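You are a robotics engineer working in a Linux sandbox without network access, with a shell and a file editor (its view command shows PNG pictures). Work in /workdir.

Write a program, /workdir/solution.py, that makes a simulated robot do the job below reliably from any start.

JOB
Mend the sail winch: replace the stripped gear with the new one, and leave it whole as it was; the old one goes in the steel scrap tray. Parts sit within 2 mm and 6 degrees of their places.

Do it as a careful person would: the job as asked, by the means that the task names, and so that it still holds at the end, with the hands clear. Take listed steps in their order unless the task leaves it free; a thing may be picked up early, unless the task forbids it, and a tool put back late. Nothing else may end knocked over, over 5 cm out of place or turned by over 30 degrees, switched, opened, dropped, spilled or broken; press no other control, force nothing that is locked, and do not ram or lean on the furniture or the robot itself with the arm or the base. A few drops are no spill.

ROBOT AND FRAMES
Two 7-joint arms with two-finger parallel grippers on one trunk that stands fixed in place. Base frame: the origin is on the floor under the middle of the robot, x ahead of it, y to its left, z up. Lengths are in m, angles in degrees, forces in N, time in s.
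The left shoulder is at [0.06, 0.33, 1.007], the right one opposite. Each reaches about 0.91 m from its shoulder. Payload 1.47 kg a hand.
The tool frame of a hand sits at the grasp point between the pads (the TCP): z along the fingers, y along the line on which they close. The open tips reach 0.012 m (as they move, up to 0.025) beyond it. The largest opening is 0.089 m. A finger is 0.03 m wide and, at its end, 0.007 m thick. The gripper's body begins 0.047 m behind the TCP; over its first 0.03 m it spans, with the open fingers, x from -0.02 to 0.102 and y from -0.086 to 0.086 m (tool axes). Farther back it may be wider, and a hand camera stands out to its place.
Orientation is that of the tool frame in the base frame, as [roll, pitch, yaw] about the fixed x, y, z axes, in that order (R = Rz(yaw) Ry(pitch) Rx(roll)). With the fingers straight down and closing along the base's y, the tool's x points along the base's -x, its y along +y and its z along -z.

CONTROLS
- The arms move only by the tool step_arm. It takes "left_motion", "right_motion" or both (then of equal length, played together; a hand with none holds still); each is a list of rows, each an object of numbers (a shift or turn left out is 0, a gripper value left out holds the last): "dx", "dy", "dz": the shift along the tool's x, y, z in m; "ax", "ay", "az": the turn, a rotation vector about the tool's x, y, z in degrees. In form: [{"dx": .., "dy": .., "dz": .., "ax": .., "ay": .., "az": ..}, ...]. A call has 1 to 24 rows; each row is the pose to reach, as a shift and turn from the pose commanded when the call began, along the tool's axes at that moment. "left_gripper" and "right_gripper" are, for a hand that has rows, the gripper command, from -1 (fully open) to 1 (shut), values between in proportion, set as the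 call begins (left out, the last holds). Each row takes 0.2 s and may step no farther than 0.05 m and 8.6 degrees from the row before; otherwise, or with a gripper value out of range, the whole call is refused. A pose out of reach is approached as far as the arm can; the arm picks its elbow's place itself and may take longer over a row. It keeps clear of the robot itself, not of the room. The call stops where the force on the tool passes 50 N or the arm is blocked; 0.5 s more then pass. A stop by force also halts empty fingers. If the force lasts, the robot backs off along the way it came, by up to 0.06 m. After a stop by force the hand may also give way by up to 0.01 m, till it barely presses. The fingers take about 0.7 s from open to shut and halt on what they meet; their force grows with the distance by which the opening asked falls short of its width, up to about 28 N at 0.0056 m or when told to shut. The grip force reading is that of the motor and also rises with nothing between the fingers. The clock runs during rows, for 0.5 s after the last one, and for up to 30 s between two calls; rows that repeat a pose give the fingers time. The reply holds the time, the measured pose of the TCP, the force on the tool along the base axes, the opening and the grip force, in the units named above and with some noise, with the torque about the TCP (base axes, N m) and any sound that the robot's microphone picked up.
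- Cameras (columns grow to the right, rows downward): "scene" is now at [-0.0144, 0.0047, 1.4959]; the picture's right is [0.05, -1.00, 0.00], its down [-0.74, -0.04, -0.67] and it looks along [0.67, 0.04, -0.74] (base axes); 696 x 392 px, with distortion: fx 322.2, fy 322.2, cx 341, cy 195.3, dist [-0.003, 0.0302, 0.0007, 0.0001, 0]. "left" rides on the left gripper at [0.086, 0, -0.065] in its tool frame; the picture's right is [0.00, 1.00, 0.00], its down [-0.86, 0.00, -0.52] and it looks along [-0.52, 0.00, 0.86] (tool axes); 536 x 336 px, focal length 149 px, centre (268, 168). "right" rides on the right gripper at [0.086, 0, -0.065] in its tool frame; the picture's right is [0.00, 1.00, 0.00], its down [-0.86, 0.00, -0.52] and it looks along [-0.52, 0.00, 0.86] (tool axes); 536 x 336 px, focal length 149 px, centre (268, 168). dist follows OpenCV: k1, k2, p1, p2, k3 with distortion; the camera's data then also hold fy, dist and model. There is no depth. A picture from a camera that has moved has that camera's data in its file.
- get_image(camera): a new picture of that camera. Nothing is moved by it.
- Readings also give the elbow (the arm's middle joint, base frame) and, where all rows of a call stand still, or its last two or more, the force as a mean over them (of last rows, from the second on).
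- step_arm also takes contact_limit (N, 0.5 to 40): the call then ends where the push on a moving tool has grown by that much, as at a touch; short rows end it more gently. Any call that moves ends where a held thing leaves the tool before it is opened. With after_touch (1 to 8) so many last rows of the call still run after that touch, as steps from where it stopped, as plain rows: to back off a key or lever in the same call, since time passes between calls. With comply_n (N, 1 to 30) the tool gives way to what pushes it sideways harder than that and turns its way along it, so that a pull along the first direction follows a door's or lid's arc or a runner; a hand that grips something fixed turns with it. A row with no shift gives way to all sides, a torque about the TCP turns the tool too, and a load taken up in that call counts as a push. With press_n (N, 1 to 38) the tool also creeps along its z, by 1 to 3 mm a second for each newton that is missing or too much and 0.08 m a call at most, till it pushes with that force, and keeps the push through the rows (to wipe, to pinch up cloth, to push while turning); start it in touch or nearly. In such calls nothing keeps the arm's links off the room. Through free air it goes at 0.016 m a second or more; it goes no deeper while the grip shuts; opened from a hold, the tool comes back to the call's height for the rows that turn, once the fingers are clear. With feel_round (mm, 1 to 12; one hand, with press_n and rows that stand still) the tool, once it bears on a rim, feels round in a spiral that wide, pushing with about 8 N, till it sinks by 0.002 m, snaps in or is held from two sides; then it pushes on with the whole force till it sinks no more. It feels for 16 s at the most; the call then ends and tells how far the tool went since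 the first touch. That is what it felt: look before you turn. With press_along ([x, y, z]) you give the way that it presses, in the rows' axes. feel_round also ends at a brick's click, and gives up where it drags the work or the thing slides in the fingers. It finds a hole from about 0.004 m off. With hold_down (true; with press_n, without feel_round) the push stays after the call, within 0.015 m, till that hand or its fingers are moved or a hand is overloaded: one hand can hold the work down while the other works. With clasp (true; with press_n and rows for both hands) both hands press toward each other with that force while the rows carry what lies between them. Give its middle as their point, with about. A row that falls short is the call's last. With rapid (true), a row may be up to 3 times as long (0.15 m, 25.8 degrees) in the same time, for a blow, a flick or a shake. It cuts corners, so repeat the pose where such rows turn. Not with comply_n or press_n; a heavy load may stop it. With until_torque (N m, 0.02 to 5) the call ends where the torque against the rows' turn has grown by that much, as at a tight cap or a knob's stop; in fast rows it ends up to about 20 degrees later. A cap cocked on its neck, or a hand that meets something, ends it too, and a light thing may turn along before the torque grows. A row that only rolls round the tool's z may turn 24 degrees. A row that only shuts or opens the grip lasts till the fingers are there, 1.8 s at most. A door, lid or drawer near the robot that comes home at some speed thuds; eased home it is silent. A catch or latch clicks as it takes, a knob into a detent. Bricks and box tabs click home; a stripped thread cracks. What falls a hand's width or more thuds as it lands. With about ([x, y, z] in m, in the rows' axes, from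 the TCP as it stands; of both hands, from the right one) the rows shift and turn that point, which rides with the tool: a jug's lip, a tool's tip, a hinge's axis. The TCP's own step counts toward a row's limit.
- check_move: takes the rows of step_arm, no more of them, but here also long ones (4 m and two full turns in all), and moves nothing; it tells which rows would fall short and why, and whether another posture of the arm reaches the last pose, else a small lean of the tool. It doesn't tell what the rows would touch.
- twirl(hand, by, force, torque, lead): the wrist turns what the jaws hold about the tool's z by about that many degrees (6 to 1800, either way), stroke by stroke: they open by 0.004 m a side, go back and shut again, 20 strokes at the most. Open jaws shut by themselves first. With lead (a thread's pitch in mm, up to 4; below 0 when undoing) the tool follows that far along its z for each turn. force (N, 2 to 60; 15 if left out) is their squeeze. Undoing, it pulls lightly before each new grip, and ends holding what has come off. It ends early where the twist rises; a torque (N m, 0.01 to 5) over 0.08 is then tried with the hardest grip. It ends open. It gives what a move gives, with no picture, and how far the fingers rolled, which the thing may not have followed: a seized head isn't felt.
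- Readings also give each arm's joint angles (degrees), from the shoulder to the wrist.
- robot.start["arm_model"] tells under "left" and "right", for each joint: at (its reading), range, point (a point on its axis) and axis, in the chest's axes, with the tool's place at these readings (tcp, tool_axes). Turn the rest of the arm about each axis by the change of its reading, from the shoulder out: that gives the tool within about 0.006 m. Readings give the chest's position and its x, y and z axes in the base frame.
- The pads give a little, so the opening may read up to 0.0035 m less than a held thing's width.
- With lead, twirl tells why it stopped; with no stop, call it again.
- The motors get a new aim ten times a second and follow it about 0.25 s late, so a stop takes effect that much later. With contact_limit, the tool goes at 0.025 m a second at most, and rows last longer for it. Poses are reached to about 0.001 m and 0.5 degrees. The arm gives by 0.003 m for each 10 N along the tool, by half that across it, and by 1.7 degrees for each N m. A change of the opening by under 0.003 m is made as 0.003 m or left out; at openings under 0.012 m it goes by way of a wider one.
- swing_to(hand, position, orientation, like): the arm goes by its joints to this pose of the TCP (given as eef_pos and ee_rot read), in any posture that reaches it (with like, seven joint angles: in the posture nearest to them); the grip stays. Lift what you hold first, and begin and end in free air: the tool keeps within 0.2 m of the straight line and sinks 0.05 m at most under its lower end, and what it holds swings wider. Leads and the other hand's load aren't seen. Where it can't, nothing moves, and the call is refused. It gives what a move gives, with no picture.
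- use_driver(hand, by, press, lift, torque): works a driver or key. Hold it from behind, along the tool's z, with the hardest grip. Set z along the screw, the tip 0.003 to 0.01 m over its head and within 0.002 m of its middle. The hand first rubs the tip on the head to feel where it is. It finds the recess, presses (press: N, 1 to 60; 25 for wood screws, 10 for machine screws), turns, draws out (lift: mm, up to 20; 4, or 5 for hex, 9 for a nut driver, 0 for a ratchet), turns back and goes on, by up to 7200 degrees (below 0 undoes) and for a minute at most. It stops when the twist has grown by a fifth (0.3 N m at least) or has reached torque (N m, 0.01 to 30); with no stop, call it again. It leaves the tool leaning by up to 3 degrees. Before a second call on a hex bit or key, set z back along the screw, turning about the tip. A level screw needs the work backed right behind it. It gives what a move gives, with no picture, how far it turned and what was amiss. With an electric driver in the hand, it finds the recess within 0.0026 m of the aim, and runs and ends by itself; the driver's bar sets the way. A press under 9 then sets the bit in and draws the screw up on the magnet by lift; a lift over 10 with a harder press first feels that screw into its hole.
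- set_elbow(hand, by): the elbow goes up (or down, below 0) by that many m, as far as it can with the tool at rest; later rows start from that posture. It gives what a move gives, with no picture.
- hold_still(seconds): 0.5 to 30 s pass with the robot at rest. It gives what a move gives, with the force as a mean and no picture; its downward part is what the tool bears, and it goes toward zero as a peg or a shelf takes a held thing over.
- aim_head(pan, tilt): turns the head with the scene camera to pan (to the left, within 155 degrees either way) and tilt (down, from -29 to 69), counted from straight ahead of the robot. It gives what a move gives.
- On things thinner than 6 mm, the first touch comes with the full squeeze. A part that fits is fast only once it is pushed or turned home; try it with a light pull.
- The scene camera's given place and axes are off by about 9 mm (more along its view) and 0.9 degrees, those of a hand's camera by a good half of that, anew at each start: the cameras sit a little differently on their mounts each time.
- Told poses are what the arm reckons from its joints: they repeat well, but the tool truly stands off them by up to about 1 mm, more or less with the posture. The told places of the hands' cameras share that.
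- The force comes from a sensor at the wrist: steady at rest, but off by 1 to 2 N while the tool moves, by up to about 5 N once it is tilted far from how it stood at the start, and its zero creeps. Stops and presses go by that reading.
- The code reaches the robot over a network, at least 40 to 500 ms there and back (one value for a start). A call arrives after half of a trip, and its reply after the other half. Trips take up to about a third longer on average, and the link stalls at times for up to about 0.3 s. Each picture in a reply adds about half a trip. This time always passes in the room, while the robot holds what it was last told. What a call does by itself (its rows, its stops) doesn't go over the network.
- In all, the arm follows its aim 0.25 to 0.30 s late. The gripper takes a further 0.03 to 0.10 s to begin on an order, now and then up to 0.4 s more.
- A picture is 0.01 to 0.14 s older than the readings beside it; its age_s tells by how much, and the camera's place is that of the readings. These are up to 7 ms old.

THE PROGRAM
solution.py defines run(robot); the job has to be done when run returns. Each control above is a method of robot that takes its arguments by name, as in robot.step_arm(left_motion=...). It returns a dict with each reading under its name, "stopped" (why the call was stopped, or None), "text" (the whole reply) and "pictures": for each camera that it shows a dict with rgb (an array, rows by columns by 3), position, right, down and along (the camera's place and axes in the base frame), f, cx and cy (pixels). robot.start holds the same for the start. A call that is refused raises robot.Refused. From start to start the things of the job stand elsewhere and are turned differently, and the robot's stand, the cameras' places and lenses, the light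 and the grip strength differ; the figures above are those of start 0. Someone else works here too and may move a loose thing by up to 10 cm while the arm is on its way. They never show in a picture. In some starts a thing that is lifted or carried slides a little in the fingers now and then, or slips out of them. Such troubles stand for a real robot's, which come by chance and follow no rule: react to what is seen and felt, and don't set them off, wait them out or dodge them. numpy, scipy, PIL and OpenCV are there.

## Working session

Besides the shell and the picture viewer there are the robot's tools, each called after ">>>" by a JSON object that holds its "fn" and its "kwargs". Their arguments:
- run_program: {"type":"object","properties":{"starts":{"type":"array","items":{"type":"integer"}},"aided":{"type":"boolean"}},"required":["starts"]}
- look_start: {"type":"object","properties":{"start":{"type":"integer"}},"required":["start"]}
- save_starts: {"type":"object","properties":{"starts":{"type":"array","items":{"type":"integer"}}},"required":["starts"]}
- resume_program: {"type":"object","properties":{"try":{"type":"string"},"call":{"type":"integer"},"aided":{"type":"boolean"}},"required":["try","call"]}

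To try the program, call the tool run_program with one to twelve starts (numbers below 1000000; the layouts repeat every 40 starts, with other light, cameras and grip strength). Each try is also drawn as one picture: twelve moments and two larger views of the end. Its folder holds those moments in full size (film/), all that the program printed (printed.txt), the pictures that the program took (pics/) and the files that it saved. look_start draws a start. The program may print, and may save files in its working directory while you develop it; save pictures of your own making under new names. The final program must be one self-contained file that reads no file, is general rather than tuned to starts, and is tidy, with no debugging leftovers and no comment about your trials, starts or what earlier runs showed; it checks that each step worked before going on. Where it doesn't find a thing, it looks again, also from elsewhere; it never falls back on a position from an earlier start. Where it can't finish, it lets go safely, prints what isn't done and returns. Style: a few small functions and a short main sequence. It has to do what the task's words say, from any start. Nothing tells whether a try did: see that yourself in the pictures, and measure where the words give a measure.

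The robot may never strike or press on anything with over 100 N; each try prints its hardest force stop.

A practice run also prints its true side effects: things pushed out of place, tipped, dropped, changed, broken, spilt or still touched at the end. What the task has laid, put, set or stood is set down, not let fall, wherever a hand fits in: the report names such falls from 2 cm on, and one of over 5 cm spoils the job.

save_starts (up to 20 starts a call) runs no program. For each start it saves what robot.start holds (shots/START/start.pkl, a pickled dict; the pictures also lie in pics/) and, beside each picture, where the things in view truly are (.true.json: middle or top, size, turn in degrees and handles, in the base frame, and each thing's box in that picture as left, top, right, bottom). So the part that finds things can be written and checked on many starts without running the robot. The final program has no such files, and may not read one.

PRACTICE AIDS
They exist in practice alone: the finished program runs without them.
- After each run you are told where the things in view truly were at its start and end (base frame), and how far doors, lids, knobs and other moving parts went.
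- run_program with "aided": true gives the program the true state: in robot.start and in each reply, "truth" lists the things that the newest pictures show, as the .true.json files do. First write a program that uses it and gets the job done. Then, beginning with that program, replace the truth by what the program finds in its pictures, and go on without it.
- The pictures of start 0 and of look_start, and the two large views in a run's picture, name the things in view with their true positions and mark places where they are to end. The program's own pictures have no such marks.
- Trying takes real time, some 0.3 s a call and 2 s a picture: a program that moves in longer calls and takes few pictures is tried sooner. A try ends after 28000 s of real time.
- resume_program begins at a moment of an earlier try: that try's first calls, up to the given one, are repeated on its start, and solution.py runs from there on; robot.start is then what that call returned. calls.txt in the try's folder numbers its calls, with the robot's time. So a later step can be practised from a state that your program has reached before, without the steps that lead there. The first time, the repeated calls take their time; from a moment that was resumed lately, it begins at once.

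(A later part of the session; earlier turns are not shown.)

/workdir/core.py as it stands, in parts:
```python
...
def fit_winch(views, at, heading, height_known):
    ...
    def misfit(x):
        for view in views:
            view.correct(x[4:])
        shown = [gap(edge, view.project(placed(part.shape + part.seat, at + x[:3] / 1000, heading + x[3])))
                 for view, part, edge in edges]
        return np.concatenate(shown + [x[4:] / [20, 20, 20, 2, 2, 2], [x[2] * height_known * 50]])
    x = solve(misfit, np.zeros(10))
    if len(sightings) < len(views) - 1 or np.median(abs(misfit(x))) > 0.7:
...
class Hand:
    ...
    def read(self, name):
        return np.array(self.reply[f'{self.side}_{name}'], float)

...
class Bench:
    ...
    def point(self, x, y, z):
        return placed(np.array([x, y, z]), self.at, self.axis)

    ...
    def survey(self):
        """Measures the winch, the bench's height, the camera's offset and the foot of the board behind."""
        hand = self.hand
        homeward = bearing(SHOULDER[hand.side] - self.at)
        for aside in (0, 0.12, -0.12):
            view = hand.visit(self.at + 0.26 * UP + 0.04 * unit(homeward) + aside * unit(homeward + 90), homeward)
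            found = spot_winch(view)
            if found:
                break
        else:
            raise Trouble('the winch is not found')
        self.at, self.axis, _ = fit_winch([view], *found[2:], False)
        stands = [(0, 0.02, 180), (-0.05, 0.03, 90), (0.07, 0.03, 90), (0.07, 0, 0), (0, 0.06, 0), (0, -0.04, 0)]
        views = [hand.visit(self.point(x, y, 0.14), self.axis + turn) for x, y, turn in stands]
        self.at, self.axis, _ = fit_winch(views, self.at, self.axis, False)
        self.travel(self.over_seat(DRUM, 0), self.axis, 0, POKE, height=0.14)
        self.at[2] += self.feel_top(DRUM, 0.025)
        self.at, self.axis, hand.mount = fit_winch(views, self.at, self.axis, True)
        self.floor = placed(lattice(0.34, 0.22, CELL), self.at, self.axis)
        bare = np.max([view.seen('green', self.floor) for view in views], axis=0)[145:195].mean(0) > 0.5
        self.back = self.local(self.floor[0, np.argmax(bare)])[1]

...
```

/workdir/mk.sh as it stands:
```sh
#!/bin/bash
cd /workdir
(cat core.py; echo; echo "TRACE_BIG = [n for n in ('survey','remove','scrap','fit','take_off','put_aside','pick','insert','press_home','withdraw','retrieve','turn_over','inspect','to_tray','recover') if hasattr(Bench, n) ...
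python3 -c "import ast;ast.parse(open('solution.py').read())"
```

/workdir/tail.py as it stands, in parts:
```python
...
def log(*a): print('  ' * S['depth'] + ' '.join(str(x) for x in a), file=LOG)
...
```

```bash
cd /workdir && cat runs/015_start3/log.txt | cut -c1-190; grep -h SURVEY runs/015_*/log.txt
```

```text
> survey ()
  look 0
  look 1
  look 2
  look 3
  look 4
  look 5
  look 6
    . {'contact_limit': 2}  touch t=28 p=[ 21.5  -0.2 128.8] h=0.0 l=-0.1 w=0.0139 F=[ 0.2 -0.1  1. ]
  < feel_top 0.0178 t=28 p=[ 21.5  -0.2 128.8] h=0.0 l=-0.1 w=0.0139 F=[ 0.2 -0.1  1. ]
< survey None t=28 p=[ 21.5  -0.1 111. ] h=0.0 l=-0.1 w=0.0139 F=[ 0.2 -0.1  1. ]
SURVEY [ 0.6556 -0.0794  0.7394] 90.25568604197606 [-1.77 -2.87  9.66  0.35 -0.04 -0.48] back -0.1060000000000001
SURVEYERR [ 0.6 -0.6 -0.6] 0.26
> remove (drum)
  look 7
  > take_off (drum)
      . {'contact_limit': 2}  touch t=37 p=[ 20.4  -0.3 111. ] h=-0.2 l=-0.0 w=0.0139 F=[-0.4 -0.6  1.1]
    < feel_top 0.0000 t=37 p=[ 20.4  -0.3 111. ] h=-0.2 l=-0.0 w=0.0139 F=[-0.4 -0.6  1.1]
    < grip True t=44 p=[21.1  0.4 98.8] h=0.3 l=-0.0 w=0.0381 F=[0.1 0.2 0.3]
    . {} heard: pop  t=52 p=[ 20.8   1.2 106.9] h=0.4 l=-0.0 w=0.0381 F=[ 0.  -0.1 -0.1]
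  < take_off None t=53 p=[ 20.1  -0.  125.8] h=0.3 l=-0.0 w=0.0381 F=[ 0.   0.1 -0.4]
  > put_aside ()
    < free_spot [ 0.5496 -0.0879  0.7394] 
    < plan ([ 0.5496 -0.0879  0.7679], -269.4000, 0) 
      . {'contact_limit': 2}  touch t=60 p=[ -7.9 106.1  28.4] h=0.3 l=0.0 w=0.0381 F=[0.3 0.1 0.6]
    < set_down None t=63 p=[ -8.3 105.9  58.4] h=0.3 l=-0.1 w=0.0479 F=[ 0.  -0.1  0.3]
  < put_aside None t=63 p=[ -8.3 105.9  58.4] h=0.3 l=-0.1 w=0.0479 F=[ 0.  -0.1  0.3]
< remove None t=63 p=[ -8.3 105.9  58.4] h=0.3 l=-0.1 w=0.0479 F=[ 0.  -0.1  0.3]
> remove (cover)
  look 8
  > take_off (cover)
      . {'contact_limit': 2}  touch t=73 p=[ 0.5 -0.1 95.5] h=0.0 l=-0.1 w=0.0139 F=[-0.3  0.2  0.9]
    < feel_top 0.0000 t=73 p=[ 0.5 -0.1 95.5] h=0.0 l=-0.1 w=0.0139 F=[-0.3  0.2  0.9]
    < grip True t=80 p=[ 0.2  0.4 79.1] h=0.0 l=0.4 w=0.0360 F=[-3.  -0.6  0.8]
    . {} heard: pop  t=88 p=[ 0.1 -0.2 89.9] h=0.0 l=0.3 w=0.0360 F=[-0.1 -0.2 -0.2]
  < take_off None t=89 p=[  0.1  -0.2 124.2] h=0.0 l=-0.2 w=0.0360 F=[ 0.1 -0.2 -0.3]
  > put_aside ()
    < free_spot [0.5591 0.0141 0.7394] 
    < plan ([0.5591 0.0141 0.7724], -269.7000, 0) 
      . {'contact_limit': 2}  touch t=94 p=[94.1 96.1 32.9] h=0.0 l=-0.1 w=0.0360 F=[-0.1  0.   0.4]
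    < set_down None t=97 p=[93.3 96.5 63.1] h=-0.1 l=-0.1 w=0.0459 F=[-0.2  0.1 -0.2]
  < put_aside None t=97 p=[93.3 96.5 63.1] h=-0.1 l=-0.1 w=0.0459 F=[-0.2  0.1 -0.2]
< remove None t=97 p=[93.3 96.5 63.1] h=-0.1 l=-0.1 w=0.0459 F=[-0.2  0.1 -0.2]
> scrap ()
  look 9
  < tray [0.6748 0.0806 0.7434] 
  < in_tray False 
  > take_off (stripped gear)
      . {'contact_limit': 2}  touch t=109 p=[ 2.5 -0.4 86.4] h=0.1 l=0.1 w=0.0136 F=[-0.4 -0.1  0.9]
    < feel_top -0.0001 t=109 p=[ 2.5 -0.4 86.4] h=0.1 l=0.1 w=0.0136 F=[-0.4 -0.1  0.9]
    < grip True t=116 p=[ 3.3  0.1 80.9] h=0.0 l=-0.4 w=0.0228 F=[-0.9  0.3  0.2]
  < take_off None t=120 p=[  1.8  -0.2 124.1] h=0.0 l=0.1 w=0.0228 F=[-0.1  0.  -0.5]
  < plan ([0.6725 0.0793 0.7756], 210.2557, -6) 
  look 10
  < tray [0.6748 0.0826 0.7434] 
  < plan ([0.6713 0.0826 0.7755], 180.2557, -8) 
  look 11
  < tray [0.6748 0.0826 0.7434] 
  < plan ([0.6713 0.0826 0.7755], 180.2557, -8) 
    . {'contact_limit': 2}  touch t=132 p=[162.1 -16.2  35.7] h=90.1 l=-7.7 w=0.0228 F=[-0.2  0.   0. ]
  < set_down None t=135 p=[162.7 -15.9  65.8] h=89.6 l=-8.2 w=0.0326 F=[-0.2 -0.2 -0.1]
  look 12
  < tray [0.6748 0.0806 0.7434] 
  < in_tray True 
< scrap None t=139 p=[  0.9  40.1 221.5] h=90.1 l=-0.0 w=0.0887 F=[-0.2 -0.1 -0.2]
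> fit (new gear)
  > pick (new gear)
    look 13
    < find ([ 0.6237 -0.24    0.7594], 0) 
        err [ 0.  -0.7 -0.6] -65.0 tilt 0
    < plan ([ 0.6237 -0.24    0.7917], 90.2557, 0) 
    look 14
    < find ([ 0.6235 -0.2396  0.7594], 0) 
        err [ 0.4 -0.5 -0.6] -65.0 tilt 0
    < plan ([ 0.6235 -0.2396  0.7917], 90.2557, 0) 
    look 15
    < find ([ 0.6241 -0.2392  0.7594], 0) 
        err [ 0.8 -1.1 -0.6] -65.0 tilt 0
    < plan ([ 0.6241 -0.2392  0.7917], 90.2557, 0) 
    look 16
    < find ([ 0.6243 -0.2392  0.7594], 0) 
        err [ 0.8 -1.3 -0.6] -65.0 tilt 0
    < plan ([ 0.6243 -0.2392  0.7917], 90.2557, 0) 
    < grip True t=156 p=[-159.5   31.6   52. ] h=-0.1 l=0.2 w=0.0228 F=[-0.3 -0.1  0.5]
  < pick 90.2557 t=157 p=[-160.    32.    77.8] h=0.0 l=-0.3 w=0.0228 F=[-0.3 -0.4  0. ]
  > insert (new gear, 90.2557)
    . {'contact_limit': 3}  touch t=168 p=[ 3.1  0.3 96. ] h=0.0 l=-0.3 w=0.0228 F=[-0.6  0.1  0. ]
    . {'press_n': 4, 'feel_round': 4} the right tool went since the first touch: [-0.0004, -0.0001, -0.0159] stopped in row 3 (right hand): it sank and bears again, or is held from two sides
  < insert True t=172 p=[ 3.1  0.7 80.8] h=0.0 l=0.2 w=0.0228 F=[-0.5 -0.2  0.6]
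  > press_home (new gear)
      . {'contact_limit': 2}  touch t=177 p=[ 3.5  0.3 86.7] h=0.0 l=-0.2 w=0.0136 F=[-0.5 -0.4  0.5]
    < feel_top 0.0002 t=177 p=[ 3.5  0.3 86.7] h=0.0 l=-0.2 w=0.0136 F=[-0.5 -0.4  0.5]
      . {'contact_limit': 2}  touch t=180 p=[ 2.6  0.  86.5] h=0.0 l=0.2 w=0.0136 F=[-0.5 -0.8  0.9]
    < feel_top 0.0000 t=180 p=[ 2.6  0.  86.5] h=0.0 l=0.2 w=0.0136 F=[-0.5 -0.8  0.9]
  < press_home True t=180 p=[ 2.6  0.  86.5] h=0.0 l=0.2 w=0.0136 F=[-0.5 -0.8  0.9]
< fit None t=180 p=[ 2.6  0.  86.5] h=0.0 l=0.2 w=0.0136 F=[-0.5 -0.8  0.9]
> fit (cover)
  > pick (cover)
    look 17
    < find ([0.5583 0.0182 0.7394], 88.2607) 
        err [ 5.2  0.6 -0.6] -1.7 tilt 0
    < plan ([0.5583 0.0182 0.7724], 88.2607, 0) 
    look 18
    < find ([0.5596 0.0143 0.7394], 90.3084) 
        err [ 1.3 -0.6 -0.6] 0.3 tilt 0
    < plan ([0.5596 0.0143 0.7724], 90.3084, 0) 
    look 19
    < find ([0.5599 0.0138 0.7394], 90.2677) 
        err [ 0.8 -0.9 -0.6] 0.3 tilt 0
    < plan ([0.5599 0.0138 0.7724], 90.2677, 0) 
    look 20
    < find ([0.5598 0.0138 0.7394], 90.3119) 
        err [ 0.8 -0.8 -0.6] 0.3 tilt 0
    < plan ([0.5598 0.0138 0.7724], 90.3119, 0) 
    < grip True t=199 p=[93.3 95.6 33. ] h=-0.4 l=-0.0 w=0.0360 F=[-0.3 -0.4  0. ]
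  < pick 90.2557 t=200 p=[93.5 95.4 57.9] h=0.1 l=0.4 w=0.0360 F=[-0.2 -0.6 -0.2]
  > insert (cover, 90.2557)
    . {'contact_limit': 3}  touch t=207 p=[-0.4  0.2 80.4] h=0.0 l=0.1 w=0.0360 F=[-0.6 -0.6  1.9]
  < insert True t=207 p=[-0.4  0.2 80.4] h=0.0 l=0.1 w=0.0360 F=[-0.6 -0.6  1.9]
  > press_home (cover)
      . {'contact_limit': 2}  touch t=213 p=[ 0.6 -0.4 96.5] h=0.0 l=0.0 w=0.0139 F=[-0.4 -0.3  1.8]
    < feel_top 0.0010 t=213 p=[ 0.6 -0.4 96.5] h=0.0 l=0.0 w=0.0139 F=[-0.4 -0.3  1.8]
    . {'press_n': 8, 'comply_n': 2}   t=215 p=[ 0.3 -0.4 96.3] h=0.0 l=0.1 w=0.0139 F=[-1.3 -0.3  8.2]
    . {'press_n': 14, 'comply_n': 2}   t=217 p=[ 0.6 -0.4 96.1] h=0.0 l=0.1 w=0.0139 F=[-1.3 -0.8 13. ]
    . {'press_n': 20, 'comply_n': 2}   t=218 p=[ 0.8 -0.8 96.1] h=0.0 l=0.0 w=0.0143 F=[-2.9 -1.4 20.6]
    . {'press_n': 28, 'comply_n': 2} heard: snap  t=220 p=[ 0.4 -0.2 94.8] h=0.0 l=0.2 w=0.0143 F=[-1.6 -0.9 26.4]
      . {'contact_limit': 2}  touch t=225 p=[ 0.2 -0.2 95.3] h=0.0 l=0.2 w=0.0139 F=[-0.4 -0.4  0.7]
    < feel_top -0.0002 t=225 p=[ 0.2 -0.2 95.3] h=0.0 l=0.2 w=0.0139 F=[-0.4 -0.4  0.7]
  < press_home True t=225 p=[ 0.2 -0.2 95.3] h=0.0 l=0.2 w=0.0139 F=[-0.4 -0.4  0.7]
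< fit None t=225 p=[ 0.2 -0.2 95.3] h=0.0 l=0.2 w=0.0139 F=[-0.4 -0.4  0.7]
> fit (drum)
  > pick (drum)
    look 21
    < find ([ 0.5453 -0.0888  0.7394], 12.1746) 
        err [ 0.2  4.7 -0.6] -77.8 tilt 0
    < plan ([ 0.5453 -0.0888  0.7679], 90.2557, 0) 
    look 22
    < find ([ 0.5498 -0.0879  0.7394], 275.7053) 
        err [ 1.1  0.2 -0.6] -174.3 tilt 0
    < plan ([ 0.5498 -0.0879  0.7679], 90.2557, 0) 
    look 23
    < find None 
    look 24
    < find ([ 0.5527 -0.0266  0.7394], 331.5690) 
        err [ 2.4  4.3 -0.6] -108.4 tilt 0
    < plan ([ 0.5527 -0.0266  0.7679], 90.2557, 0) 
    look 25
    < find ([ 0.5572 -0.0279  0.7394], 264.5712) 
        err [ 1.1 -0.2 -0.6] -175.4 tilt 0
    < plan ([ 0.5572 -0.0279  0.7679], 90.2557, 0) 
    look 26
    < find ([ 0.5576 -0.0278  0.7394], 269.1041) 
        err [ 1.2 -0.6 -0.6] -170.9 tilt 0
    < plan ([ 0.5576 -0.0278  0.7679], 90.2557, 0) 
    look 27
    < find ([ 0.5578 -0.0279  0.7394], 268.4774) 
        err [ 1.1 -0.8 -0.6] -171.5 tilt 0
    < plan ([ 0.5578 -0.0279  0.7679], 90.2557, 0) 
    < grip True t=255 p=[51.6 97.5 29.1] h=0.1 l=-0.3 w=0.0377 F=[-0.3 -0.4  0.2]
  < pick 90.2557 t=256 p=[51.4 97.7 53.7] h=0.1 l=0.2 w=0.0377 F=[-0.1 -0.4  0.1]
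  > insert (drum, 90.2557)
    . {'contact_limit': 3}  touch t=265 p=[ 21.5  -0.2 107.1] h=0.2 l=-0.1 w=0.0377 F=[-0.7 -1.   0.9]
    . {'press_n': 4, 'feel_round': 4} the right tool went since the first touch: [-0.0002, -0.0012, -0.0062] stopped in row 3 (right hand): it sank and bears again, or is held from two sides
  < insert True t=270 p=[ 20.3   0.1 100.9] h=0.2 l=0.2 w=0.0377 F=[-0.5 -0.1  0.5]
  > press_home (drum)
      . {'contact_limit': 2}  touch t=275 p=[ 21.6  -0.1 112. ] h=0.0 l=0.1 w=0.0136 F=[-0.3 -0.3  1.1]
    < feel_top 0.0010 t=275 p=[ 21.6  -0.1 112. ] h=0.0 l=0.1 w=0.0136 F=[-0.3 -0.3  1.1]
    . {'press_n': 8, 'comply_n': 2}   t=277 p=[ 21.7  -0.3 111.9] h=0.0 l=0.2 w=0.0139 F=[-1.5 -0.6  7.8]
    . {'press_n': 14, 'comply_n': 2}   t=279 p=[ 21.9  -0.3 111.8] h=-0.1 l=0.0 w=0.0139 F=[-2.8 -1.6 14.3]
    . {'press_n': 20, 'comply_n': 2}   t=281 p=[ 21.9  -0.3 111.7] h=-0.1 l=-0.0 w=0.0139 F=[-1.5 -1.1 19.8]
    . {'press_n': 28, 'comply_n': 2} heard: snap  t=283 p=[ 21.7  -0.2 110.6] h=-0.1 l=0.2 w=0.0139 F=[-1.8 -0.6 26.7]
      . {'contact_limit': 2}  touch t=287 p=[ 22.2   0.8 110.9] h=-0.1 l=-0.1 w=0.0136 F=[ 0.  -0.6  1.1]
    < feel_top -0.0001 t=287 p=[ 22.2   0.8 110.9] h=-0.1 l=-0.1 w=0.0136 F=[ 0.  -0.6  1.1]
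  < press_home True t=287 p=[ 22.2   0.8 110.9] h=-0.1 l=-0.1 w=0.0136 F=[ 0.  -0.6  1.1]
< fit None t=287 p=[ 22.2   0.8 110.9] h=-0.1 l=-0.1 w=0.0136 F=[ 0.  -0.6  1.1]
> withdraw ()
< withdraw None t=290 p=[ 21.4   0.3 200. ] h=-0.2 l=0.0 w=0.0884 F=[-0.4 -0.3  0.1]
END t=290 p=[ 21.4   0.3 200. ] h=-0.2 l=0.0 w=0.0884 F=[-0.4 -0.3  0.1]
SURVEY [ 0.7055 -0.0794  0.74  ] 90.13659371855098 [ 1.13 -0.07 -7.4   0.19 -0.27 -0.23] back -0.10199999999999988
SURVEYERR [ 0.6 -0.5  0. ] 0.14
SURVEY [0.6965 0.2293 0.7398] 134.93732505152397 [  5.97  -2.08 -11.36  -0.31   0.79  -0.14] back -0.08199999999999995
SURVEYERR [-0.1  0.8 -0.2] -0.06
SURVEY [ 0.6556 -0.0794  0.7394] 90.25568604197606 [-1.77 -2.87  9.66  0.35 -0.04 -0.48] back -0.1060000000000001
SURVEYERR [ 0.6 -0.6 -0.6] 0.26
SURVEY [0.5193 0.4061 0.7398] 134.9129606188457 [-4.42  1.06 -1.19  0.37  0.38  0.15] back -0.11199999999999992
SURVEYERR [ 0.6  0.4 -0.2] -0.09
```

View /workdir/runs/015_start3/film.png

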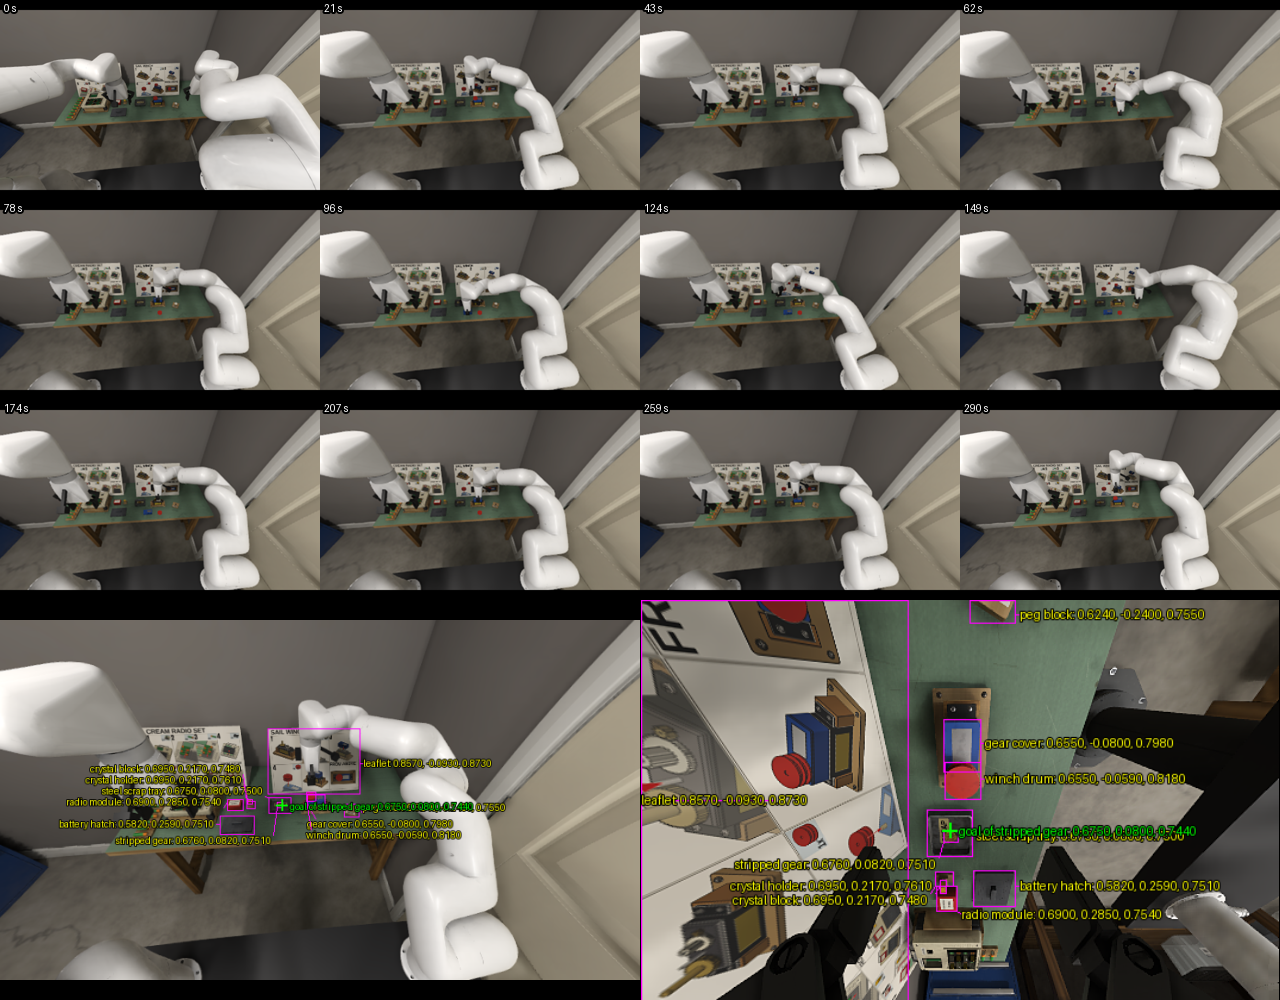

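```bash
cd /workdir && python3 - <<'EOF'
s=open('core.py').read()
s=s.replace("""        return np.concatenate(shown + [x[4:] / [20, 20, 20, 2, 2, 2], [x[2] * height_known * 50]])
""","""        level = x[2] if height_known else x[4:7] @ views[0].told[0][:, 2]
        return np.concatenate(shown + [x[4:] / [20, 20, 20, 2, 2, 2], np.full(100, level)])
""")
s=s.replace("self.point(x, y, 0.14), self.axis + turn","self.point(x, y, 0.145), self.axis + turn").replace("POKE, height=0.14)","POKE, height=0.145)")
open('core.py','w').write(s)
EOF
./mk.sh; cat > sm.sh <<'EOF'
#!/bin/bash
# short summary of logs
for d in "$@"; do echo "== $d $(grep -h SURVEYERR $d/log.txt) $(grep -h -m1 '< feel_top' $d/log.txt | awk '{print $3}') picks=$(grep -c '> pick' $d/log.txt) felt=$(grep -c feel_round $d/log.txt) $(tail -1 $d/log.txt | cut -c1-10)"
grep -hE '^ *!|find None|tray None|grip False|insert False|press_home False|Traceback|left the tool|thud|crack' $d/log.txt | tr -s ' ' | cut -c1-170 | uniq | head -${N:-8}; cat $d/printed.txt 2>/dev/null | head -5; done
EOF
chmod +x sm.sh; ./sm.sh runs/015_*
```

```text
== runs/015_start14 SURVEYERR [ 0.6 -0.5  0. ] 0.14 -0.0105 picks=3 felt=2 END t=248 
== runs/015_start27 SURVEYERR [-0.1  0.8 -0.2] -0.06 -0.0094 picks=4 felt=0 END t=294 
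== runs/015_start3 SURVEYERR [ 0.6 -0.6 -0.6] 0.26 0.0178 picks=3 felt=2 END t=290 
 < find None 
== runs/015_start8 SURVEYERR [ 0.6  0.4 -0.2] -0.09 -0.0162 picks=3 felt=1 END t=264 
```

>>> {"fn": "run_program", "kwargs": {"starts": [40,44,45,46,49,51,52,53,55,56,58,64], "aided": true}}

```text
start 40: the program ran to its end; ended at 228 s after 171 calls; force stops 0; side effects: none; picture: runs/016_start40/film.png
truly, at the start (base frame, m): new gear middle [0.68, -0.199, 0.767], turned -56.0 degrees; gear cover middle [0.655, -0.03, 0.798], turned -90.0 degrees; winch drum middle [0.655, -0.009, 0.818], turned -90.0 degrees; steel scrap tray top [0.675, 0.13, 0.744], turned -90.0 degrees; battery hatch middle [0.582, 0.309, 0.751], turned -90.0 degrees; steel scrap tray middle [0.675, 0.13, 0.75], turned -90.0 degrees; crystal holder middle [0.695, 0.267, 0.761], turned -90.0 degrees; crystal block middle [0.695, 0.267, 0.748], turned -90.0 degrees; radio module middle [0.69, 0.335, 0.754], turned -90.0 degrees; peg block middle [0.68, -0.199, 0.755], turned -56.0 degrees
truly, at the end (base frame, m): new gear middle [0.655, -0.027, 0.796], turned -55.0 degrees; gear cover middle [0.655, -0.03, 0.798], turned -90.0 degrees; winch drum middle [0.655, -0.009, 0.818], turned -90.0 degrees; stripped gear middle [0.676, 0.132, 0.751], turned 30.0 degrees; steel scrap tray top [0.675, 0.13, 0.744], turned -90.0 degrees; leaflet middle [0.868, -0.011, 0.873], turned -96.0 degrees; steel scrap tray middle [0.675, 0.13, 0.75], turned -90.0 degrees; peg block middle [0.679, -0.199, 0.755], turned -56.0 degrees; crystal holder middle [0.695, 0.267, 0.761], turned -90.0 degrees; crystal block middle [0.695, 0.267, 0.748], turned -90.0 degrees; battery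 hatch middle [0.582, 0.309, 0.751], turned -90.0 degrees; radio module middle [0.69, 0.335, 0.754], turned -90.0 degrees

start 44: the program ran to its end; ended at 286 s after 185 calls; force stops 0; side effects: none; picture: runs/016_start44/film.png
truly, at the start (base frame, m): new gear middle [0.621, -0.248, 0.767], turned -64.0 degrees; gear cover middle [0.705, -0.13, 0.798], turned -90.0 degrees; winch drum middle [0.705, -0.109, 0.818], turned -90.0 degrees; steel scrap tray top [0.617, -0.077, 0.744], turned 4.0 degrees; battery hatch middle [0.632, 0.209, 0.751], turned -90.0 degrees; steel scrap tray middle [0.617, -0.077, 0.75], turned 4.0 degrees; peg block middle [0.621, -0.248, 0.755], turned -64.0 degrees; crystal holder middle [0.745, 0.167, 0.761], turned -90.0 degrees; crystal block middle [0.745, 0.167, 0.748], turned -90.0 degrees; radio module middle [0.74, 0.235, 0.754], turned -90.0 degrees
truly, at the end (base frame, m): new gear middle [0.705, -0.127, 0.796], turned -65.0 degrees; gear cover middle [0.705, -0.13, 0.798], turned -90.0 degrees; winch drum middle [0.705, -0.109, 0.818], turned -90.0 degrees; stripped gear middle [0.615, -0.076, 0.751], turned 179.0 degrees; steel scrap tray top [0.617, -0.077, 0.744], turned 4.0 degrees; steel scrap tray middle [0.617, -0.077, 0.75], turned 4.0 degrees; leaflet middle [0.923, -0.091, 0.873], turned -88.0 degrees; peg block middle [0.621, -0.248, 0.755], turned -64.0 degrees; crystal holder middle [0.745, 0.167, 0.761], turned -90.0 degrees; crystal block middle [0.745, 0.167, 0.748], turned -90.0 degrees; battery hatch middle [0.632, 0.209, 0.751], turned -90.0 degrees; radio module middle [0.74, 0.235, 0.754], turned -90.0 degrees

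start 45: the program ran to its end; ended at 263 s after 179 calls; force stops 0; side effects: none; picture: runs/016_start45/film.png
truly, at the start (base frame, m): new gear middle [0.636, -0.343, 0.767], turned -102.0 degrees; gear cover middle [0.655, -0.18, 0.798], turned -90.0 degrees; winch drum middle [0.655, -0.159, 0.818], turned -90.0 degrees; steel scrap tray top [0.557, -0.183, 0.744], turned 112.0 degrees; battery hatch middle [0.582, 0.159, 0.751], turned -90.0 degrees; peg block middle [0.636, -0.343, 0.755], turned -102.0 degrees; steel scrap tray middle [0.557, -0.183, 0.75], turned 112.0 degrees; crystal holder middle [0.695, 0.117, 0.761], turned -90.0 degrees; crystal block middle [0.695, 0.117, 0.748], turned -90.0 degrees; radio module middle [0.69, 0.185, 0.754], turned -90.0 degrees
truly, at the end (base frame, m): new gear middle [0.655, -0.177, 0.796], turned -103.0 degrees; gear cover middle [0.655, -0.18, 0.798], turned -90.0 degrees; winch drum middle [0.655, -0.159, 0.818], turned -90.0 degrees; stripped gear middle [0.557, -0.182, 0.751], turned -89.0 degrees; steel scrap tray top [0.557, -0.183, 0.744], turned 112.0 degrees; steel scrap tray middle [0.557, -0.183, 0.75], turned 112.0 degrees; leaflet middle [0.847, -0.131, 0.873], turned -95.0 degrees; peg block middle [0.635, -0.342, 0.755], turned -102.0 degrees; crystal holder middle [0.695, 0.117, 0.761], turned -90.0 degrees; crystal block middle [0.695, 0.117, 0.748], turned -90.0 degrees; battery hatch middle [0.582, 0.159, 0.751], turned -90.0 degrees; radio module middle [0.69, 0.185, 0.754], turned -90.0 degrees

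start 46: the program ran to its end; ended at 249 s after 180 calls; force stops 0; side effects: none; picture: runs/016_start46/film.png
truly, at the start (base frame, m): new gear middle [0.653, -0.311, 0.767], turned -123.0 degrees; gear cover middle [0.705, -0.13, 0.798], turned -90.0 degrees; winch drum middle [0.705, -0.109, 0.818], turned -90.0 degrees; steel scrap tray top [0.725, 0.03, 0.744], turned -90.0 degrees; peg block middle [0.653, -0.311, 0.755], turned -123.0 degrees; battery hatch middle [0.632, 0.209, 0.751], turned -90.0 degrees
truly, at the end (base frame, m): new gear middle [0.705, -0.127, 0.796], turned -123.0 degrees; gear cover middle [0.705, -0.13, 0.798], turned -90.0 degrees; winch drum middle [0.705, -0.109, 0.818], turned -90.0 degrees; stripped gear middle [0.727, 0.031, 0.751], turned -1.0 degrees; steel scrap tray top [0.725, 0.03, 0.744], turned -90.0 degrees; leaflet middle [0.909, -0.125, 0.873], turned -85.0 degrees; steel scrap tray middle [0.725, 0.03, 0.75], turned -90.0 degrees; peg block middle [0.653, -0.311, 0.755], turned -123.0 degrees; crystal holder middle [0.745, 0.167, 0.761], turned -90.0 degrees; crystal block middle [0.745, 0.167, 0.748], turned -90.0 degrees; battery hatch middle [0.632, 0.209, 0.751], turned -90.0 degrees; radio module middle [0.74, 0.235, 0.754], turned -90.0 degrees

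start 49: the program ran to its end; ended at 318 s after 190 calls; force stops 0; side effects: none; picture: runs/016_start49/film.png
truly, at the start (base frame, m): new gear middle [0.599, -0.349, 0.767], turned -91.0 degrees; gear cover middle [0.655, -0.23, 0.798], turned -90.0 degrees; winch drum middle [0.655, -0.209, 0.818], turned -90.0 degrees; steel scrap tray top [0.607, -0.129, 0.744], turned -158.0 degrees; peg block middle [0.599, -0.349, 0.755], turned -91.0 degrees; steel scrap tray middle [0.607, -0.129, 0.75], turned -158.0 degrees; battery hatch middle [0.582, 0.109, 0.751], turned -90.0 degrees
truly, at the end (base frame, m): new gear middle [0.655, -0.227, 0.796], turned -91.0 degrees; gear cover middle [0.655, -0.23, 0.798], turned -90.0 degrees; winch drum middle [0.655, -0.209, 0.818], turned -89.0 degrees; stripped gear middle [0.607, -0.129, 0.751], turned 165.0 degrees; steel scrap tray top [0.607, -0.129, 0.744], turned -158.0 degrees; steel scrap tray middle [0.607, -0.129, 0.75], turned -158.0 degrees; peg block middle [0.598, -0.35, 0.755], turned -91.0 degrees; leaflet middle [0.885, -0.194, 0.873], turned -91.0 degrees; crystal holder middle [0.695, 0.067, 0.761], turned -90.0 degrees; crystal block middle [0.695, 0.067, 0.748], turned -90.0 degrees; battery hatch middle [0.582, 0.109, 0.751], turned -90.0 degrees; radio module middle [0.69, 0.135, 0.754], turned -90.0 degrees

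start 51: the program ran to its end; ended at 283 s after 182 calls; force stops 0; side effects: none; picture: runs/016_start51/film.png
truly, at the start (base frame, m): new gear middle [0.571, -0.249, 0.767], turned -62.0 degrees; gear cover middle [0.655, -0.13, 0.798], turned -90.0 degrees; winch drum middle [0.655, -0.109, 0.818], turned -90.0 degrees; steel scrap tray top [0.675, 0.03, 0.744], turned -90.0 degrees; peg block middle [0.571, -0.249, 0.755], turned -62.0 degrees; battery hatch middle [0.582, 0.209, 0.751], turned -90.0 degrees; steel scrap tray middle [0.675, 0.03, 0.75], turned -90.0 degrees; crystal holder middle [0.695, 0.167, 0.761], turned -90.0 degrees; crystal block middle [0.695, 0.167, 0.748], turned -90.0 degrees; radio module middle [0.69, 0.235, 0.754], turned -90.0 degrees
truly, at the end (base frame, m): new gear middle [0.655, -0.127, 0.796], turned -62.0 degrees; gear cover middle [0.655, -0.13, 0.798], turned -90.0 degrees; winch drum middle [0.655, -0.109, 0.818], turned -91.0 degrees; stripped gear middle [0.675, 0.031, 0.751], turned -61.0 degrees; steel scrap tray top [0.675, 0.03, 0.744], turned -90.0 degrees; steel scrap tray middle [0.675, 0.03, 0.75], turned -90.0 degrees; peg block middle [0.571, -0.249, 0.755], turned -62.0 degrees; leaflet middle [0.858, -0.225, 0.873], turned -84.0 degrees; crystal holder middle [0.695, 0.167, 0.761], turned -90.0 degrees; crystal block middle [0.695, 0.167, 0.748], turned -90.0 degrees; battery hatch middle [0.582, 0.209, 0.751], turned -90.0 degrees; radio module middle [0.69, 0.235, 0.754], turned -90.0 degrees

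start 52: the program ran to its end; ended at 293 s after 184 calls; force stops 0; side effects: none; picture: runs/016_start52/film.png
truly, at the start (base frame, m): new gear middle [0.59, -0.3, 0.767], turned -63.0 degrees; gear cover middle [0.655, -0.13, 0.798], turned -90.0 degrees; winch drum middle [0.655, -0.109, 0.818], turned -90.0 degrees; steel scrap tray top [0.565, -0.135, 0.744], turned -9.0 degrees; battery hatch middle [0.582, 0.209, 0.751], turned -90.0 degrees; steel scrap tray middle [0.565, -0.135, 0.75], turned -9.0 degrees; peg block middle [0.59, -0.3, 0.755], turned -63.0 degrees; crystal holder middle [0.695, 0.167, 0.761], turned -90.0 degrees
truly, at the end (base frame, m): new gear middle [0.655, -0.127, 0.796], turned -63.0 degrees; gear cover middle [0.655, -0.13, 0.798], turned -90.0 degrees; winch drum middle [0.655, -0.109, 0.818], turned -89.0 degrees; stripped gear middle [0.565, -0.136, 0.751], turned -180.0 degrees; steel scrap tray top [0.565, -0.135, 0.744], turned -9.0 degrees; steel scrap tray middle [0.565, -0.135, 0.75], turned -9.0 degrees; leaflet middle [0.874, -0.061, 0.873], turned -97.0 degrees; peg block middle [0.591, -0.3, 0.755], turned -63.0 degrees; crystal holder middle [0.695, 0.167, 0.761], turned -90.0 degrees; crystal block middle [0.695, 0.167, 0.748], turned -90.0 degrees; battery hatch middle [0.582, 0.209, 0.751], turned -90.0 degrees; radio module middle [0.69, 0.235, 0.754], turned -90.0 degrees

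start 53: the program ran to its end; ended at 246 s after 186 calls; force stops 0; side effects: none; picture: runs/016_start53/film.png
truly, at the start (base frame, m): new gear middle [0.597, -0.225, 0.767], turned -115.0 degrees; gear cover middle [0.655, -0.13, 0.798], turned -90.0 degrees; winch drum middle [0.655, -0.109, 0.818], turned -90.0 degrees; steel scrap tray top [0.675, 0.03, 0.744], turned -90.0 degrees; battery hatch middle [0.582, 0.209, 0.751], turned -90.0 degrees; peg block middle [0.597, -0.225, 0.755], turned -115.0 degrees; steel scrap tray middle [0.675, 0.03, 0.75], turned -90.0 degrees
truly, at the end (base frame, m): new gear middle [0.655, -0.127, 0.796], turned -115.0 degrees; gear cover middle [0.655, -0.13, 0.798], turned -90.0 degrees; winch drum middle [0.655, -0.109, 0.818], turned -89.0 degrees; stripped gear middle [0.674, 0.032, 0.751], turned -81.0 degrees; steel scrap tray top [0.675, 0.03, 0.744], turned -90.0 degrees; peg block middle [0.596, -0.225, 0.755], turned -115.0 degrees; steel scrap tray middle [0.675, 0.03, 0.75], turned -90.0 degrees; leaflet middle [0.879, -0.106, 0.873], turned -96.0 degrees; crystal holder middle [0.695, 0.167, 0.761], turned -90.0 degrees; crystal block middle [0.695, 0.167, 0.748], turned -90.0 degrees; battery hatch middle [0.582, 0.209, 0.751], turned -90.0 degrees; radio module middle [0.69, 0.235, 0.754], turned -90.0 degrees

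start 55: the program ran to its end; ended at 315 s after 184 calls; force stops 0; side effects: none; picture: runs/016_start55/film.png
truly, at the start (base frame, m): new gear middle [0.677, -0.319, 0.767], turned -68.0 degrees; gear cover middle [0.655, -0.18, 0.798], turned -90.0 degrees; winch drum middle [0.655, -0.159, 0.818], turned -90.0 degrees; steel scrap tray top [0.675, -0.02, 0.744], turned -90.0 degrees; peg block middle [0.677, -0.319, 0.755], turned -68.0 degrees; battery hatch middle [0.582, 0.159, 0.751], turned -90.0 degrees; crystal holder middle [0.695, 0.117, 0.761], turned -90.0 degrees; steel scrap tray middle [0.675, -0.02, 0.75], turned -90.0 degrees; crystal block middle [0.695, 0.117, 0.748], turned -90.0 degrees
truly, at the end (base frame, m): new gear middle [0.655, -0.177, 0.796], turned -69.0 degrees; gear cover middle [0.655, -0.18, 0.798], turned -90.0 degrees; winch drum middle [0.655, -0.159, 0.818], turned -105.0 degrees; stripped gear middle [0.675, -0.02, 0.751], turned -95.0 degrees; steel scrap tray top [0.675, -0.02, 0.744], turned -90.0 degrees; leaflet middle [0.854, -0.173, 0.873], turned -90.0 degrees; steel scrap tray middle [0.675, -0.02, 0.75], turned -90.0 degrees; peg block middle [0.678, -0.319, 0.755], turned -68.0 degrees; crystal holder middle [0.695, 0.117, 0.761], turned -90.0 degrees; crystal block middle [0.695, 0.117, 0.748], turned -90.0 degrees; battery hatch middle [0.582, 0.159, 0.751], turned -90.0 degrees; radio module middle [0.69, 0.185, 0.754], turned -90.0 degrees

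start 56: the program ran to its end; ended at 273 s after 180 calls; force stops 0; side effects: none; picture: runs/016_start56/film.png
truly, at the start (base frame, m): new gear middle [0.572, -0.178, 0.767], turned -80.0 degrees; gear cover middle [0.655, -0.13, 0.798], turned -90.0 degrees; winch drum middle [0.655, -0.109, 0.818], turned -90.0 degrees; steel scrap tray top [0.675, 0.03, 0.744], turned -90.0 degrees; peg block middle [0.572, -0.178, 0.755], turned -80.0 degrees; battery hatch middle [0.582, 0.209, 0.751], turned -90.0 degrees
truly, at the end (base frame, m): new gear middle [0.655, -0.127, 0.796], turned -36.0 degrees; gear cover middle [0.655, -0.13, 0.798], turned -90.0 degrees; winch drum middle [0.655, -0.109, 0.818], turned -91.0 degrees; stripped gear middle [0.675, 0.031, 0.751], turned -60.0 degrees; steel scrap tray top [0.675, 0.03, 0.744], turned -90.0 degrees; peg block middle [0.571, -0.178, 0.755], turned -81.0 degrees; leaflet middle [0.863, -0.148, 0.873], turned -95.0 degrees; steel scrap tray middle [0.675, 0.03, 0.75], turned -90.0 degrees; crystal holder middle [0.695, 0.167, 0.761], turned -90.0 degrees; crystal block middle [0.695, 0.167, 0.748], turned -90.0 degrees; battery hatch middle [0.582, 0.209, 0.751], turned -90.0 degrees; radio module middle [0.69, 0.235, 0.754], turned -90.0 degrees

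start 58: the program ran to its end; ended at 257 s after 181 calls; force stops 0; side effects: none; picture: runs/016_start58/film.png
truly, at the start (base frame, m): new gear middle [0.557, -0.166, 0.767], turned -117.0 degrees; gear cover middle [0.655, -0.03, 0.798], turned -90.0 degrees; winch drum middle [0.655, -0.009, 0.818], turned -90.0 degrees; steel scrap tray top [0.729, 0.044, 0.744], turned -87.0 degrees; peg block middle [0.557, -0.166, 0.755], turned -117.0 degrees
truly, at the end (base frame, m): new gear middle [0.655, -0.027, 0.796], turned -117.0 degrees; gear cover middle [0.655, -0.03, 0.798], turned -90.0 degrees; winch drum middle [0.655, -0.009, 0.818], turned -90.0 degrees; stripped gear middle [0.731, 0.047, 0.751], turned 16.0 degrees; steel scrap tray top [0.729, 0.044, 0.744], turned -87.0 degrees; steel scrap tray middle [0.729, 0.044, 0.75], turned -87.0 degrees; leaflet middle [0.897, -0.002, 0.873], turned -90.0 degrees; peg block middle [0.557, -0.167, 0.755], turned -117.0 degrees; crystal holder middle [0.695, 0.267, 0.761], turned -90.0 degrees; crystal block middle [0.695, 0.267, 0.748], turned -90.0 degrees; battery hatch middle [0.582, 0.309, 0.751], turned -90.0 degrees; radio module middle [0.69, 0.335, 0.754], turned -90.0 degrees

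start 64: the program ran to its end; ended at 282 s after 196 calls; force stops 0; side effects: none; picture: runs/016_start64/film.png
truly, at the start (base frame, m): new gear middle [0.753, 0.235, 0.767], turned -39.0 degrees; gear cover middle [0.661, 0.336, 0.798], turned -45.0 degrees; winch drum middle [0.646, 0.351, 0.818], turned -45.0 degrees; steel scrap tray top [0.605, 0.251, 0.744], turned -70.0 degrees; battery hatch middle [0.37, 0.524, 0.751], turned -45.0 degrees; crystal holder middle [0.48, 0.574, 0.761], turned -45.0 degrees; radio module middle [0.428, 0.619, 0.754], turned -45.0 degrees; crystal block middle [0.48, 0.574, 0.748], turned -45.0 degrees; cream radio set middle [0.315, 0.746, 0.787], turned -45.0 degrees; steel scrap tray middle [0.605, 0.251, 0.75], turned -70.0 degrees
truly, at the end (base frame, m): gear cover middle [0.661, 0.336, 0.798], turned -45.0 degrees; winch drum middle [0.646, 0.351, 0.818], turned -45.0 degrees; stripped gear middle [0.604, 0.251, 0.751], turned -32.0 degrees; steel scrap tray top [0.605, 0.251, 0.744], turned -70.0 degrees; steel scrap tray middle [0.605, 0.251, 0.75], turned -70.0 degrees; peg block middle [0.753, 0.235, 0.755], turned -39.0 degrees; leaflet middle [0.88, 0.425, 0.873], turned -48.0 degrees; door middle [0.51, -0.511, 0.999], turned to 0.0 degrees (shut 0.0, open 100.0); crystal holder middle [0.48, 0.574, 0.761], turned -45.0 degrees; crystal block middle [0.48, 0.574, 0.748], turned -45.0 degrees; battery hatch middle [0.37, 0.524, 0.751], turned -45.0 degrees; radio module middle [0.428, 0.619, 0.754], turned -45.0 degrees
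truly, parts that move: door turns from 0 (shut) to 100 (open) degrees: 0 at the start, 0 to 0 on the way, 0 at the end
```

```bash
cd /workdir && ./sm.sh runs/016_*; grep -h -B3 -A3 -E "Dropped" runs/016_*/log.txt | tr -s ' ' | cut -c1-170 | head -40; echo; grep -h -A1 "> insert" runs/01[56]_*/log.txt | grep -v '^--' | paste - - | tr -s ' ' | sed -E 's/.*insert \(([a-z ]+),.*p=(\[[^]]*\]).*/\1 \2/' | sort | awk '{printf "%s; ", $0}'
```

```text
== runs/016_start40 SURVEYERR [-0.5  0.1 -0.2] -0.01 -0.0019 picks=3 felt=1 END t=228 
== runs/016_start44 SURVEYERR [-0.6 -0.9 -0.3] 0.13 0.0002 picks=3 felt=1 END t=286 
 < find None 
== runs/016_start45 SURVEYERR [-0.1  0.1 -0.1] 0.10 -0.0017 picks=3 felt=0 END t=263 
== runs/016_start46 SURVEYERR [-1.2  0.  -0.3] -0.19 -0.0068 picks=3 felt=1 END t=249 
== runs/016_start49 SURVEYERR [ 0.3  0.3 -0.3] 0.13 -0.0015 picks=3 felt=1 END t=317 
== runs/016_start51 SURVEYERR [ 0.4  0.4 -0.2] -0.13 -0.0057 picks=3 felt=1 END t=283 
 . {} stopped in row 1 (right hand): the held thing left the tool; the commanded pose is now the measured one t=229 p=[-0.4 2.8 95.6] h=-0.1 l=-0.3 w=0.0145 F=[-0.7 -0.3 
== runs/016_start52 SURVEYERR [ 1.8 -0.4  0.1] 0.22 0.0044 picks=3 felt=1 END t=292 
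 . {} heard: thud stopped in row 5 (right hand): the held thing left the tool; the commanded pose is now the measured one t=96 p=[-129.7 -18.2 124.6] h=-0.0 l=0.0 w=0.000
 ! put_aside Dropped('a part slipped out of the fingers') t=96 p=[-129.7 -18.2 124.6] h=-0.0 l=0.0 w=0.0000 F=[0.1 0.1 0.2]
== runs/016_start53 SURVEYERR [-0.2  0.6 -0.2] 0.10 -0.0089 picks=3 felt=1 END t=246 
== runs/016_start55 SURVEYERR [ 0.4  0.4 -1. ] 0.01 -0.0043 picks=3 felt=1 END t=314 
 . {} stopped in row 1 (right hand): the held thing left the tool; the commanded pose is now the measured one t=147 p=[161.6 -19.7 71.1] h=29.9 l=0.1 w=0.0000 F=[-0.4 0.1
 ! set_down Dropped('a part slipped out of the fingers') t=147 p=[161.6 -19.7 71.1] h=29.9 l=0.1 w=0.0000 F=[-0.4 0.1 0. ]
 < find None 
== runs/016_start56 SURVEYERR [-0.7  0.2  0. ] 0.03 0.0019 picks=3 felt=1 END t=273 
 . {} stopped in row 1 (right hand): the held thing left the tool; the commanded pose is now the measured one t=267 p=[ 21.7 0.4 110.9] h=-0.0 l=-0.1 w=0.0145 F=[-0.6 -0.
== runs/016_start58 SURVEYERR [ 1.1  0.1 -0.4] -0.03 0.0002 picks=3 felt=1 END t=257 
== runs/016_start64 SURVEYERR [-0.6  0.8 -0.6] -0.20 -0.0070 picks=3 felt=1 END t=282 
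 < find None 
 < free_spot [ 0.6739 -0.2581 0.7401] 
 < plan ([ 0.6739 -0.2581 0.7731], -269.8021, 0) 
 . {} heard: thud stopped in row 5 (right hand): the held thing left the tool; the commanded pose is now the measured one t=96 p=[-129.7 -18.2 124.6] h=-0.0 l=0.0 w=0.000
 ! put_aside Dropped('a part slipped out of the fingers') t=96 p=[-129.7 -18.2 124.6] h=-0.0 l=0.0 w=0.0000 F=[0.1 0.1 0.2]
 look 9
 < find ([ 0.684 -0.264 0.7401], 120.0063) 
 err [ 2. -1. 0.1] 0.0 tilt 0
--
 < tray [ 0.6746 -0.0176 0.743 ] 
 < plan ([ 0.6746 -0.0176 0.7753], 120.0127, 0) 
 . {} stopped in row 1 (right hand): the held thing left the tool; the commanded pose is now the measured one t=147 p=[161.6 -19.7 71.1] h=29.9 l=0.1 w=0.0000 F=[-0.4 0.1
 ! set_down Dropped('a part slipped out of the fingers') t=147 p=[161.6 -19.7 71.1] h=29.9 l=0.1 w=0.0000 F=[-0.4 0.1 0. ]
 look 12
 < tray [ 0.6746 -0.0176 0.743 ] 
 < in_tray True 

cover [ 0.1 -0.1 80.4]; cover [ 0.1 -0.2 80. ]; cover [ 0.1 -0.3 92.9]; cover [ 0.1 -0.4 79.9]; cover [ 0.2 -0.2 80.3]; cover [ 0.3 -0.2 80. ]; cover [ 0.3 0.6 80. ]; cover [ 0.4 0.3 80.6]; cover [ 0.5 -0.1 81.4]; cover [-0.1 -0. 80.3]; cover [-0.1 -0.4 79.8]; cover [-0.1 0.6 80.2]; cover [-0.2 -0.4 79.8]; cover [-0.2 -0.4 81.2]; cover [-0.3 0.3 81.3]; cover [-0.4 0.2 80.4]; drum [ 20.7 -0.1 100.5]; drum [ 20.8 -0.4 105.3]; drum [ 21. -0.5 100.6]; drum [ 21. -0.7 100. ]; drum [ 21.1 0.2 105.6]; drum [ 21.2 -0.4 105.8]; drum [ 21.3 -0.5 100.9]; drum [ 21.3 0.8 100.1]; drum [ 21.4 0.2 101. ]; drum [ 21.5 -0.2 107.1]; drum [ 21.7 -0.3 105.3]; drum [ 21.7 -0.4 100.2]; drum [ 21.7 0.1 100.5]; drum [ 21.7 0.4 105.5]; drum [20.8 0.3 99.8]; drum [22.3 0.2 98.3]; new gear [ 2.8 -0.5 97.5]; new gear [ 2.9 -0.3 81.1]; new gear [ 3. -0. 80.6]; new gear [ 3. -0.5 80.8]; new gear [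 3.1 -0.2 93.2]; new gear [ 3.1 -0.2 97. ]; new gear [ 3.1 0.3 96. ]; new gear [ 3.3 -0.1 80.4]; new gear [ 3.3 0.1 96.2]; new gear [ 3.3 0.1 97.2]; new gear [ 3.3 0.4 81.1]; new gear [ 3.4 -0.3 97.1]; new gear [ 3.4 0.8 85.5]; new gear [ 3.6 -0.6 97.3]; new gear [ 3.7 -0.1 81.6]; new gear [ 3.9 -0. 82.1]; 
```

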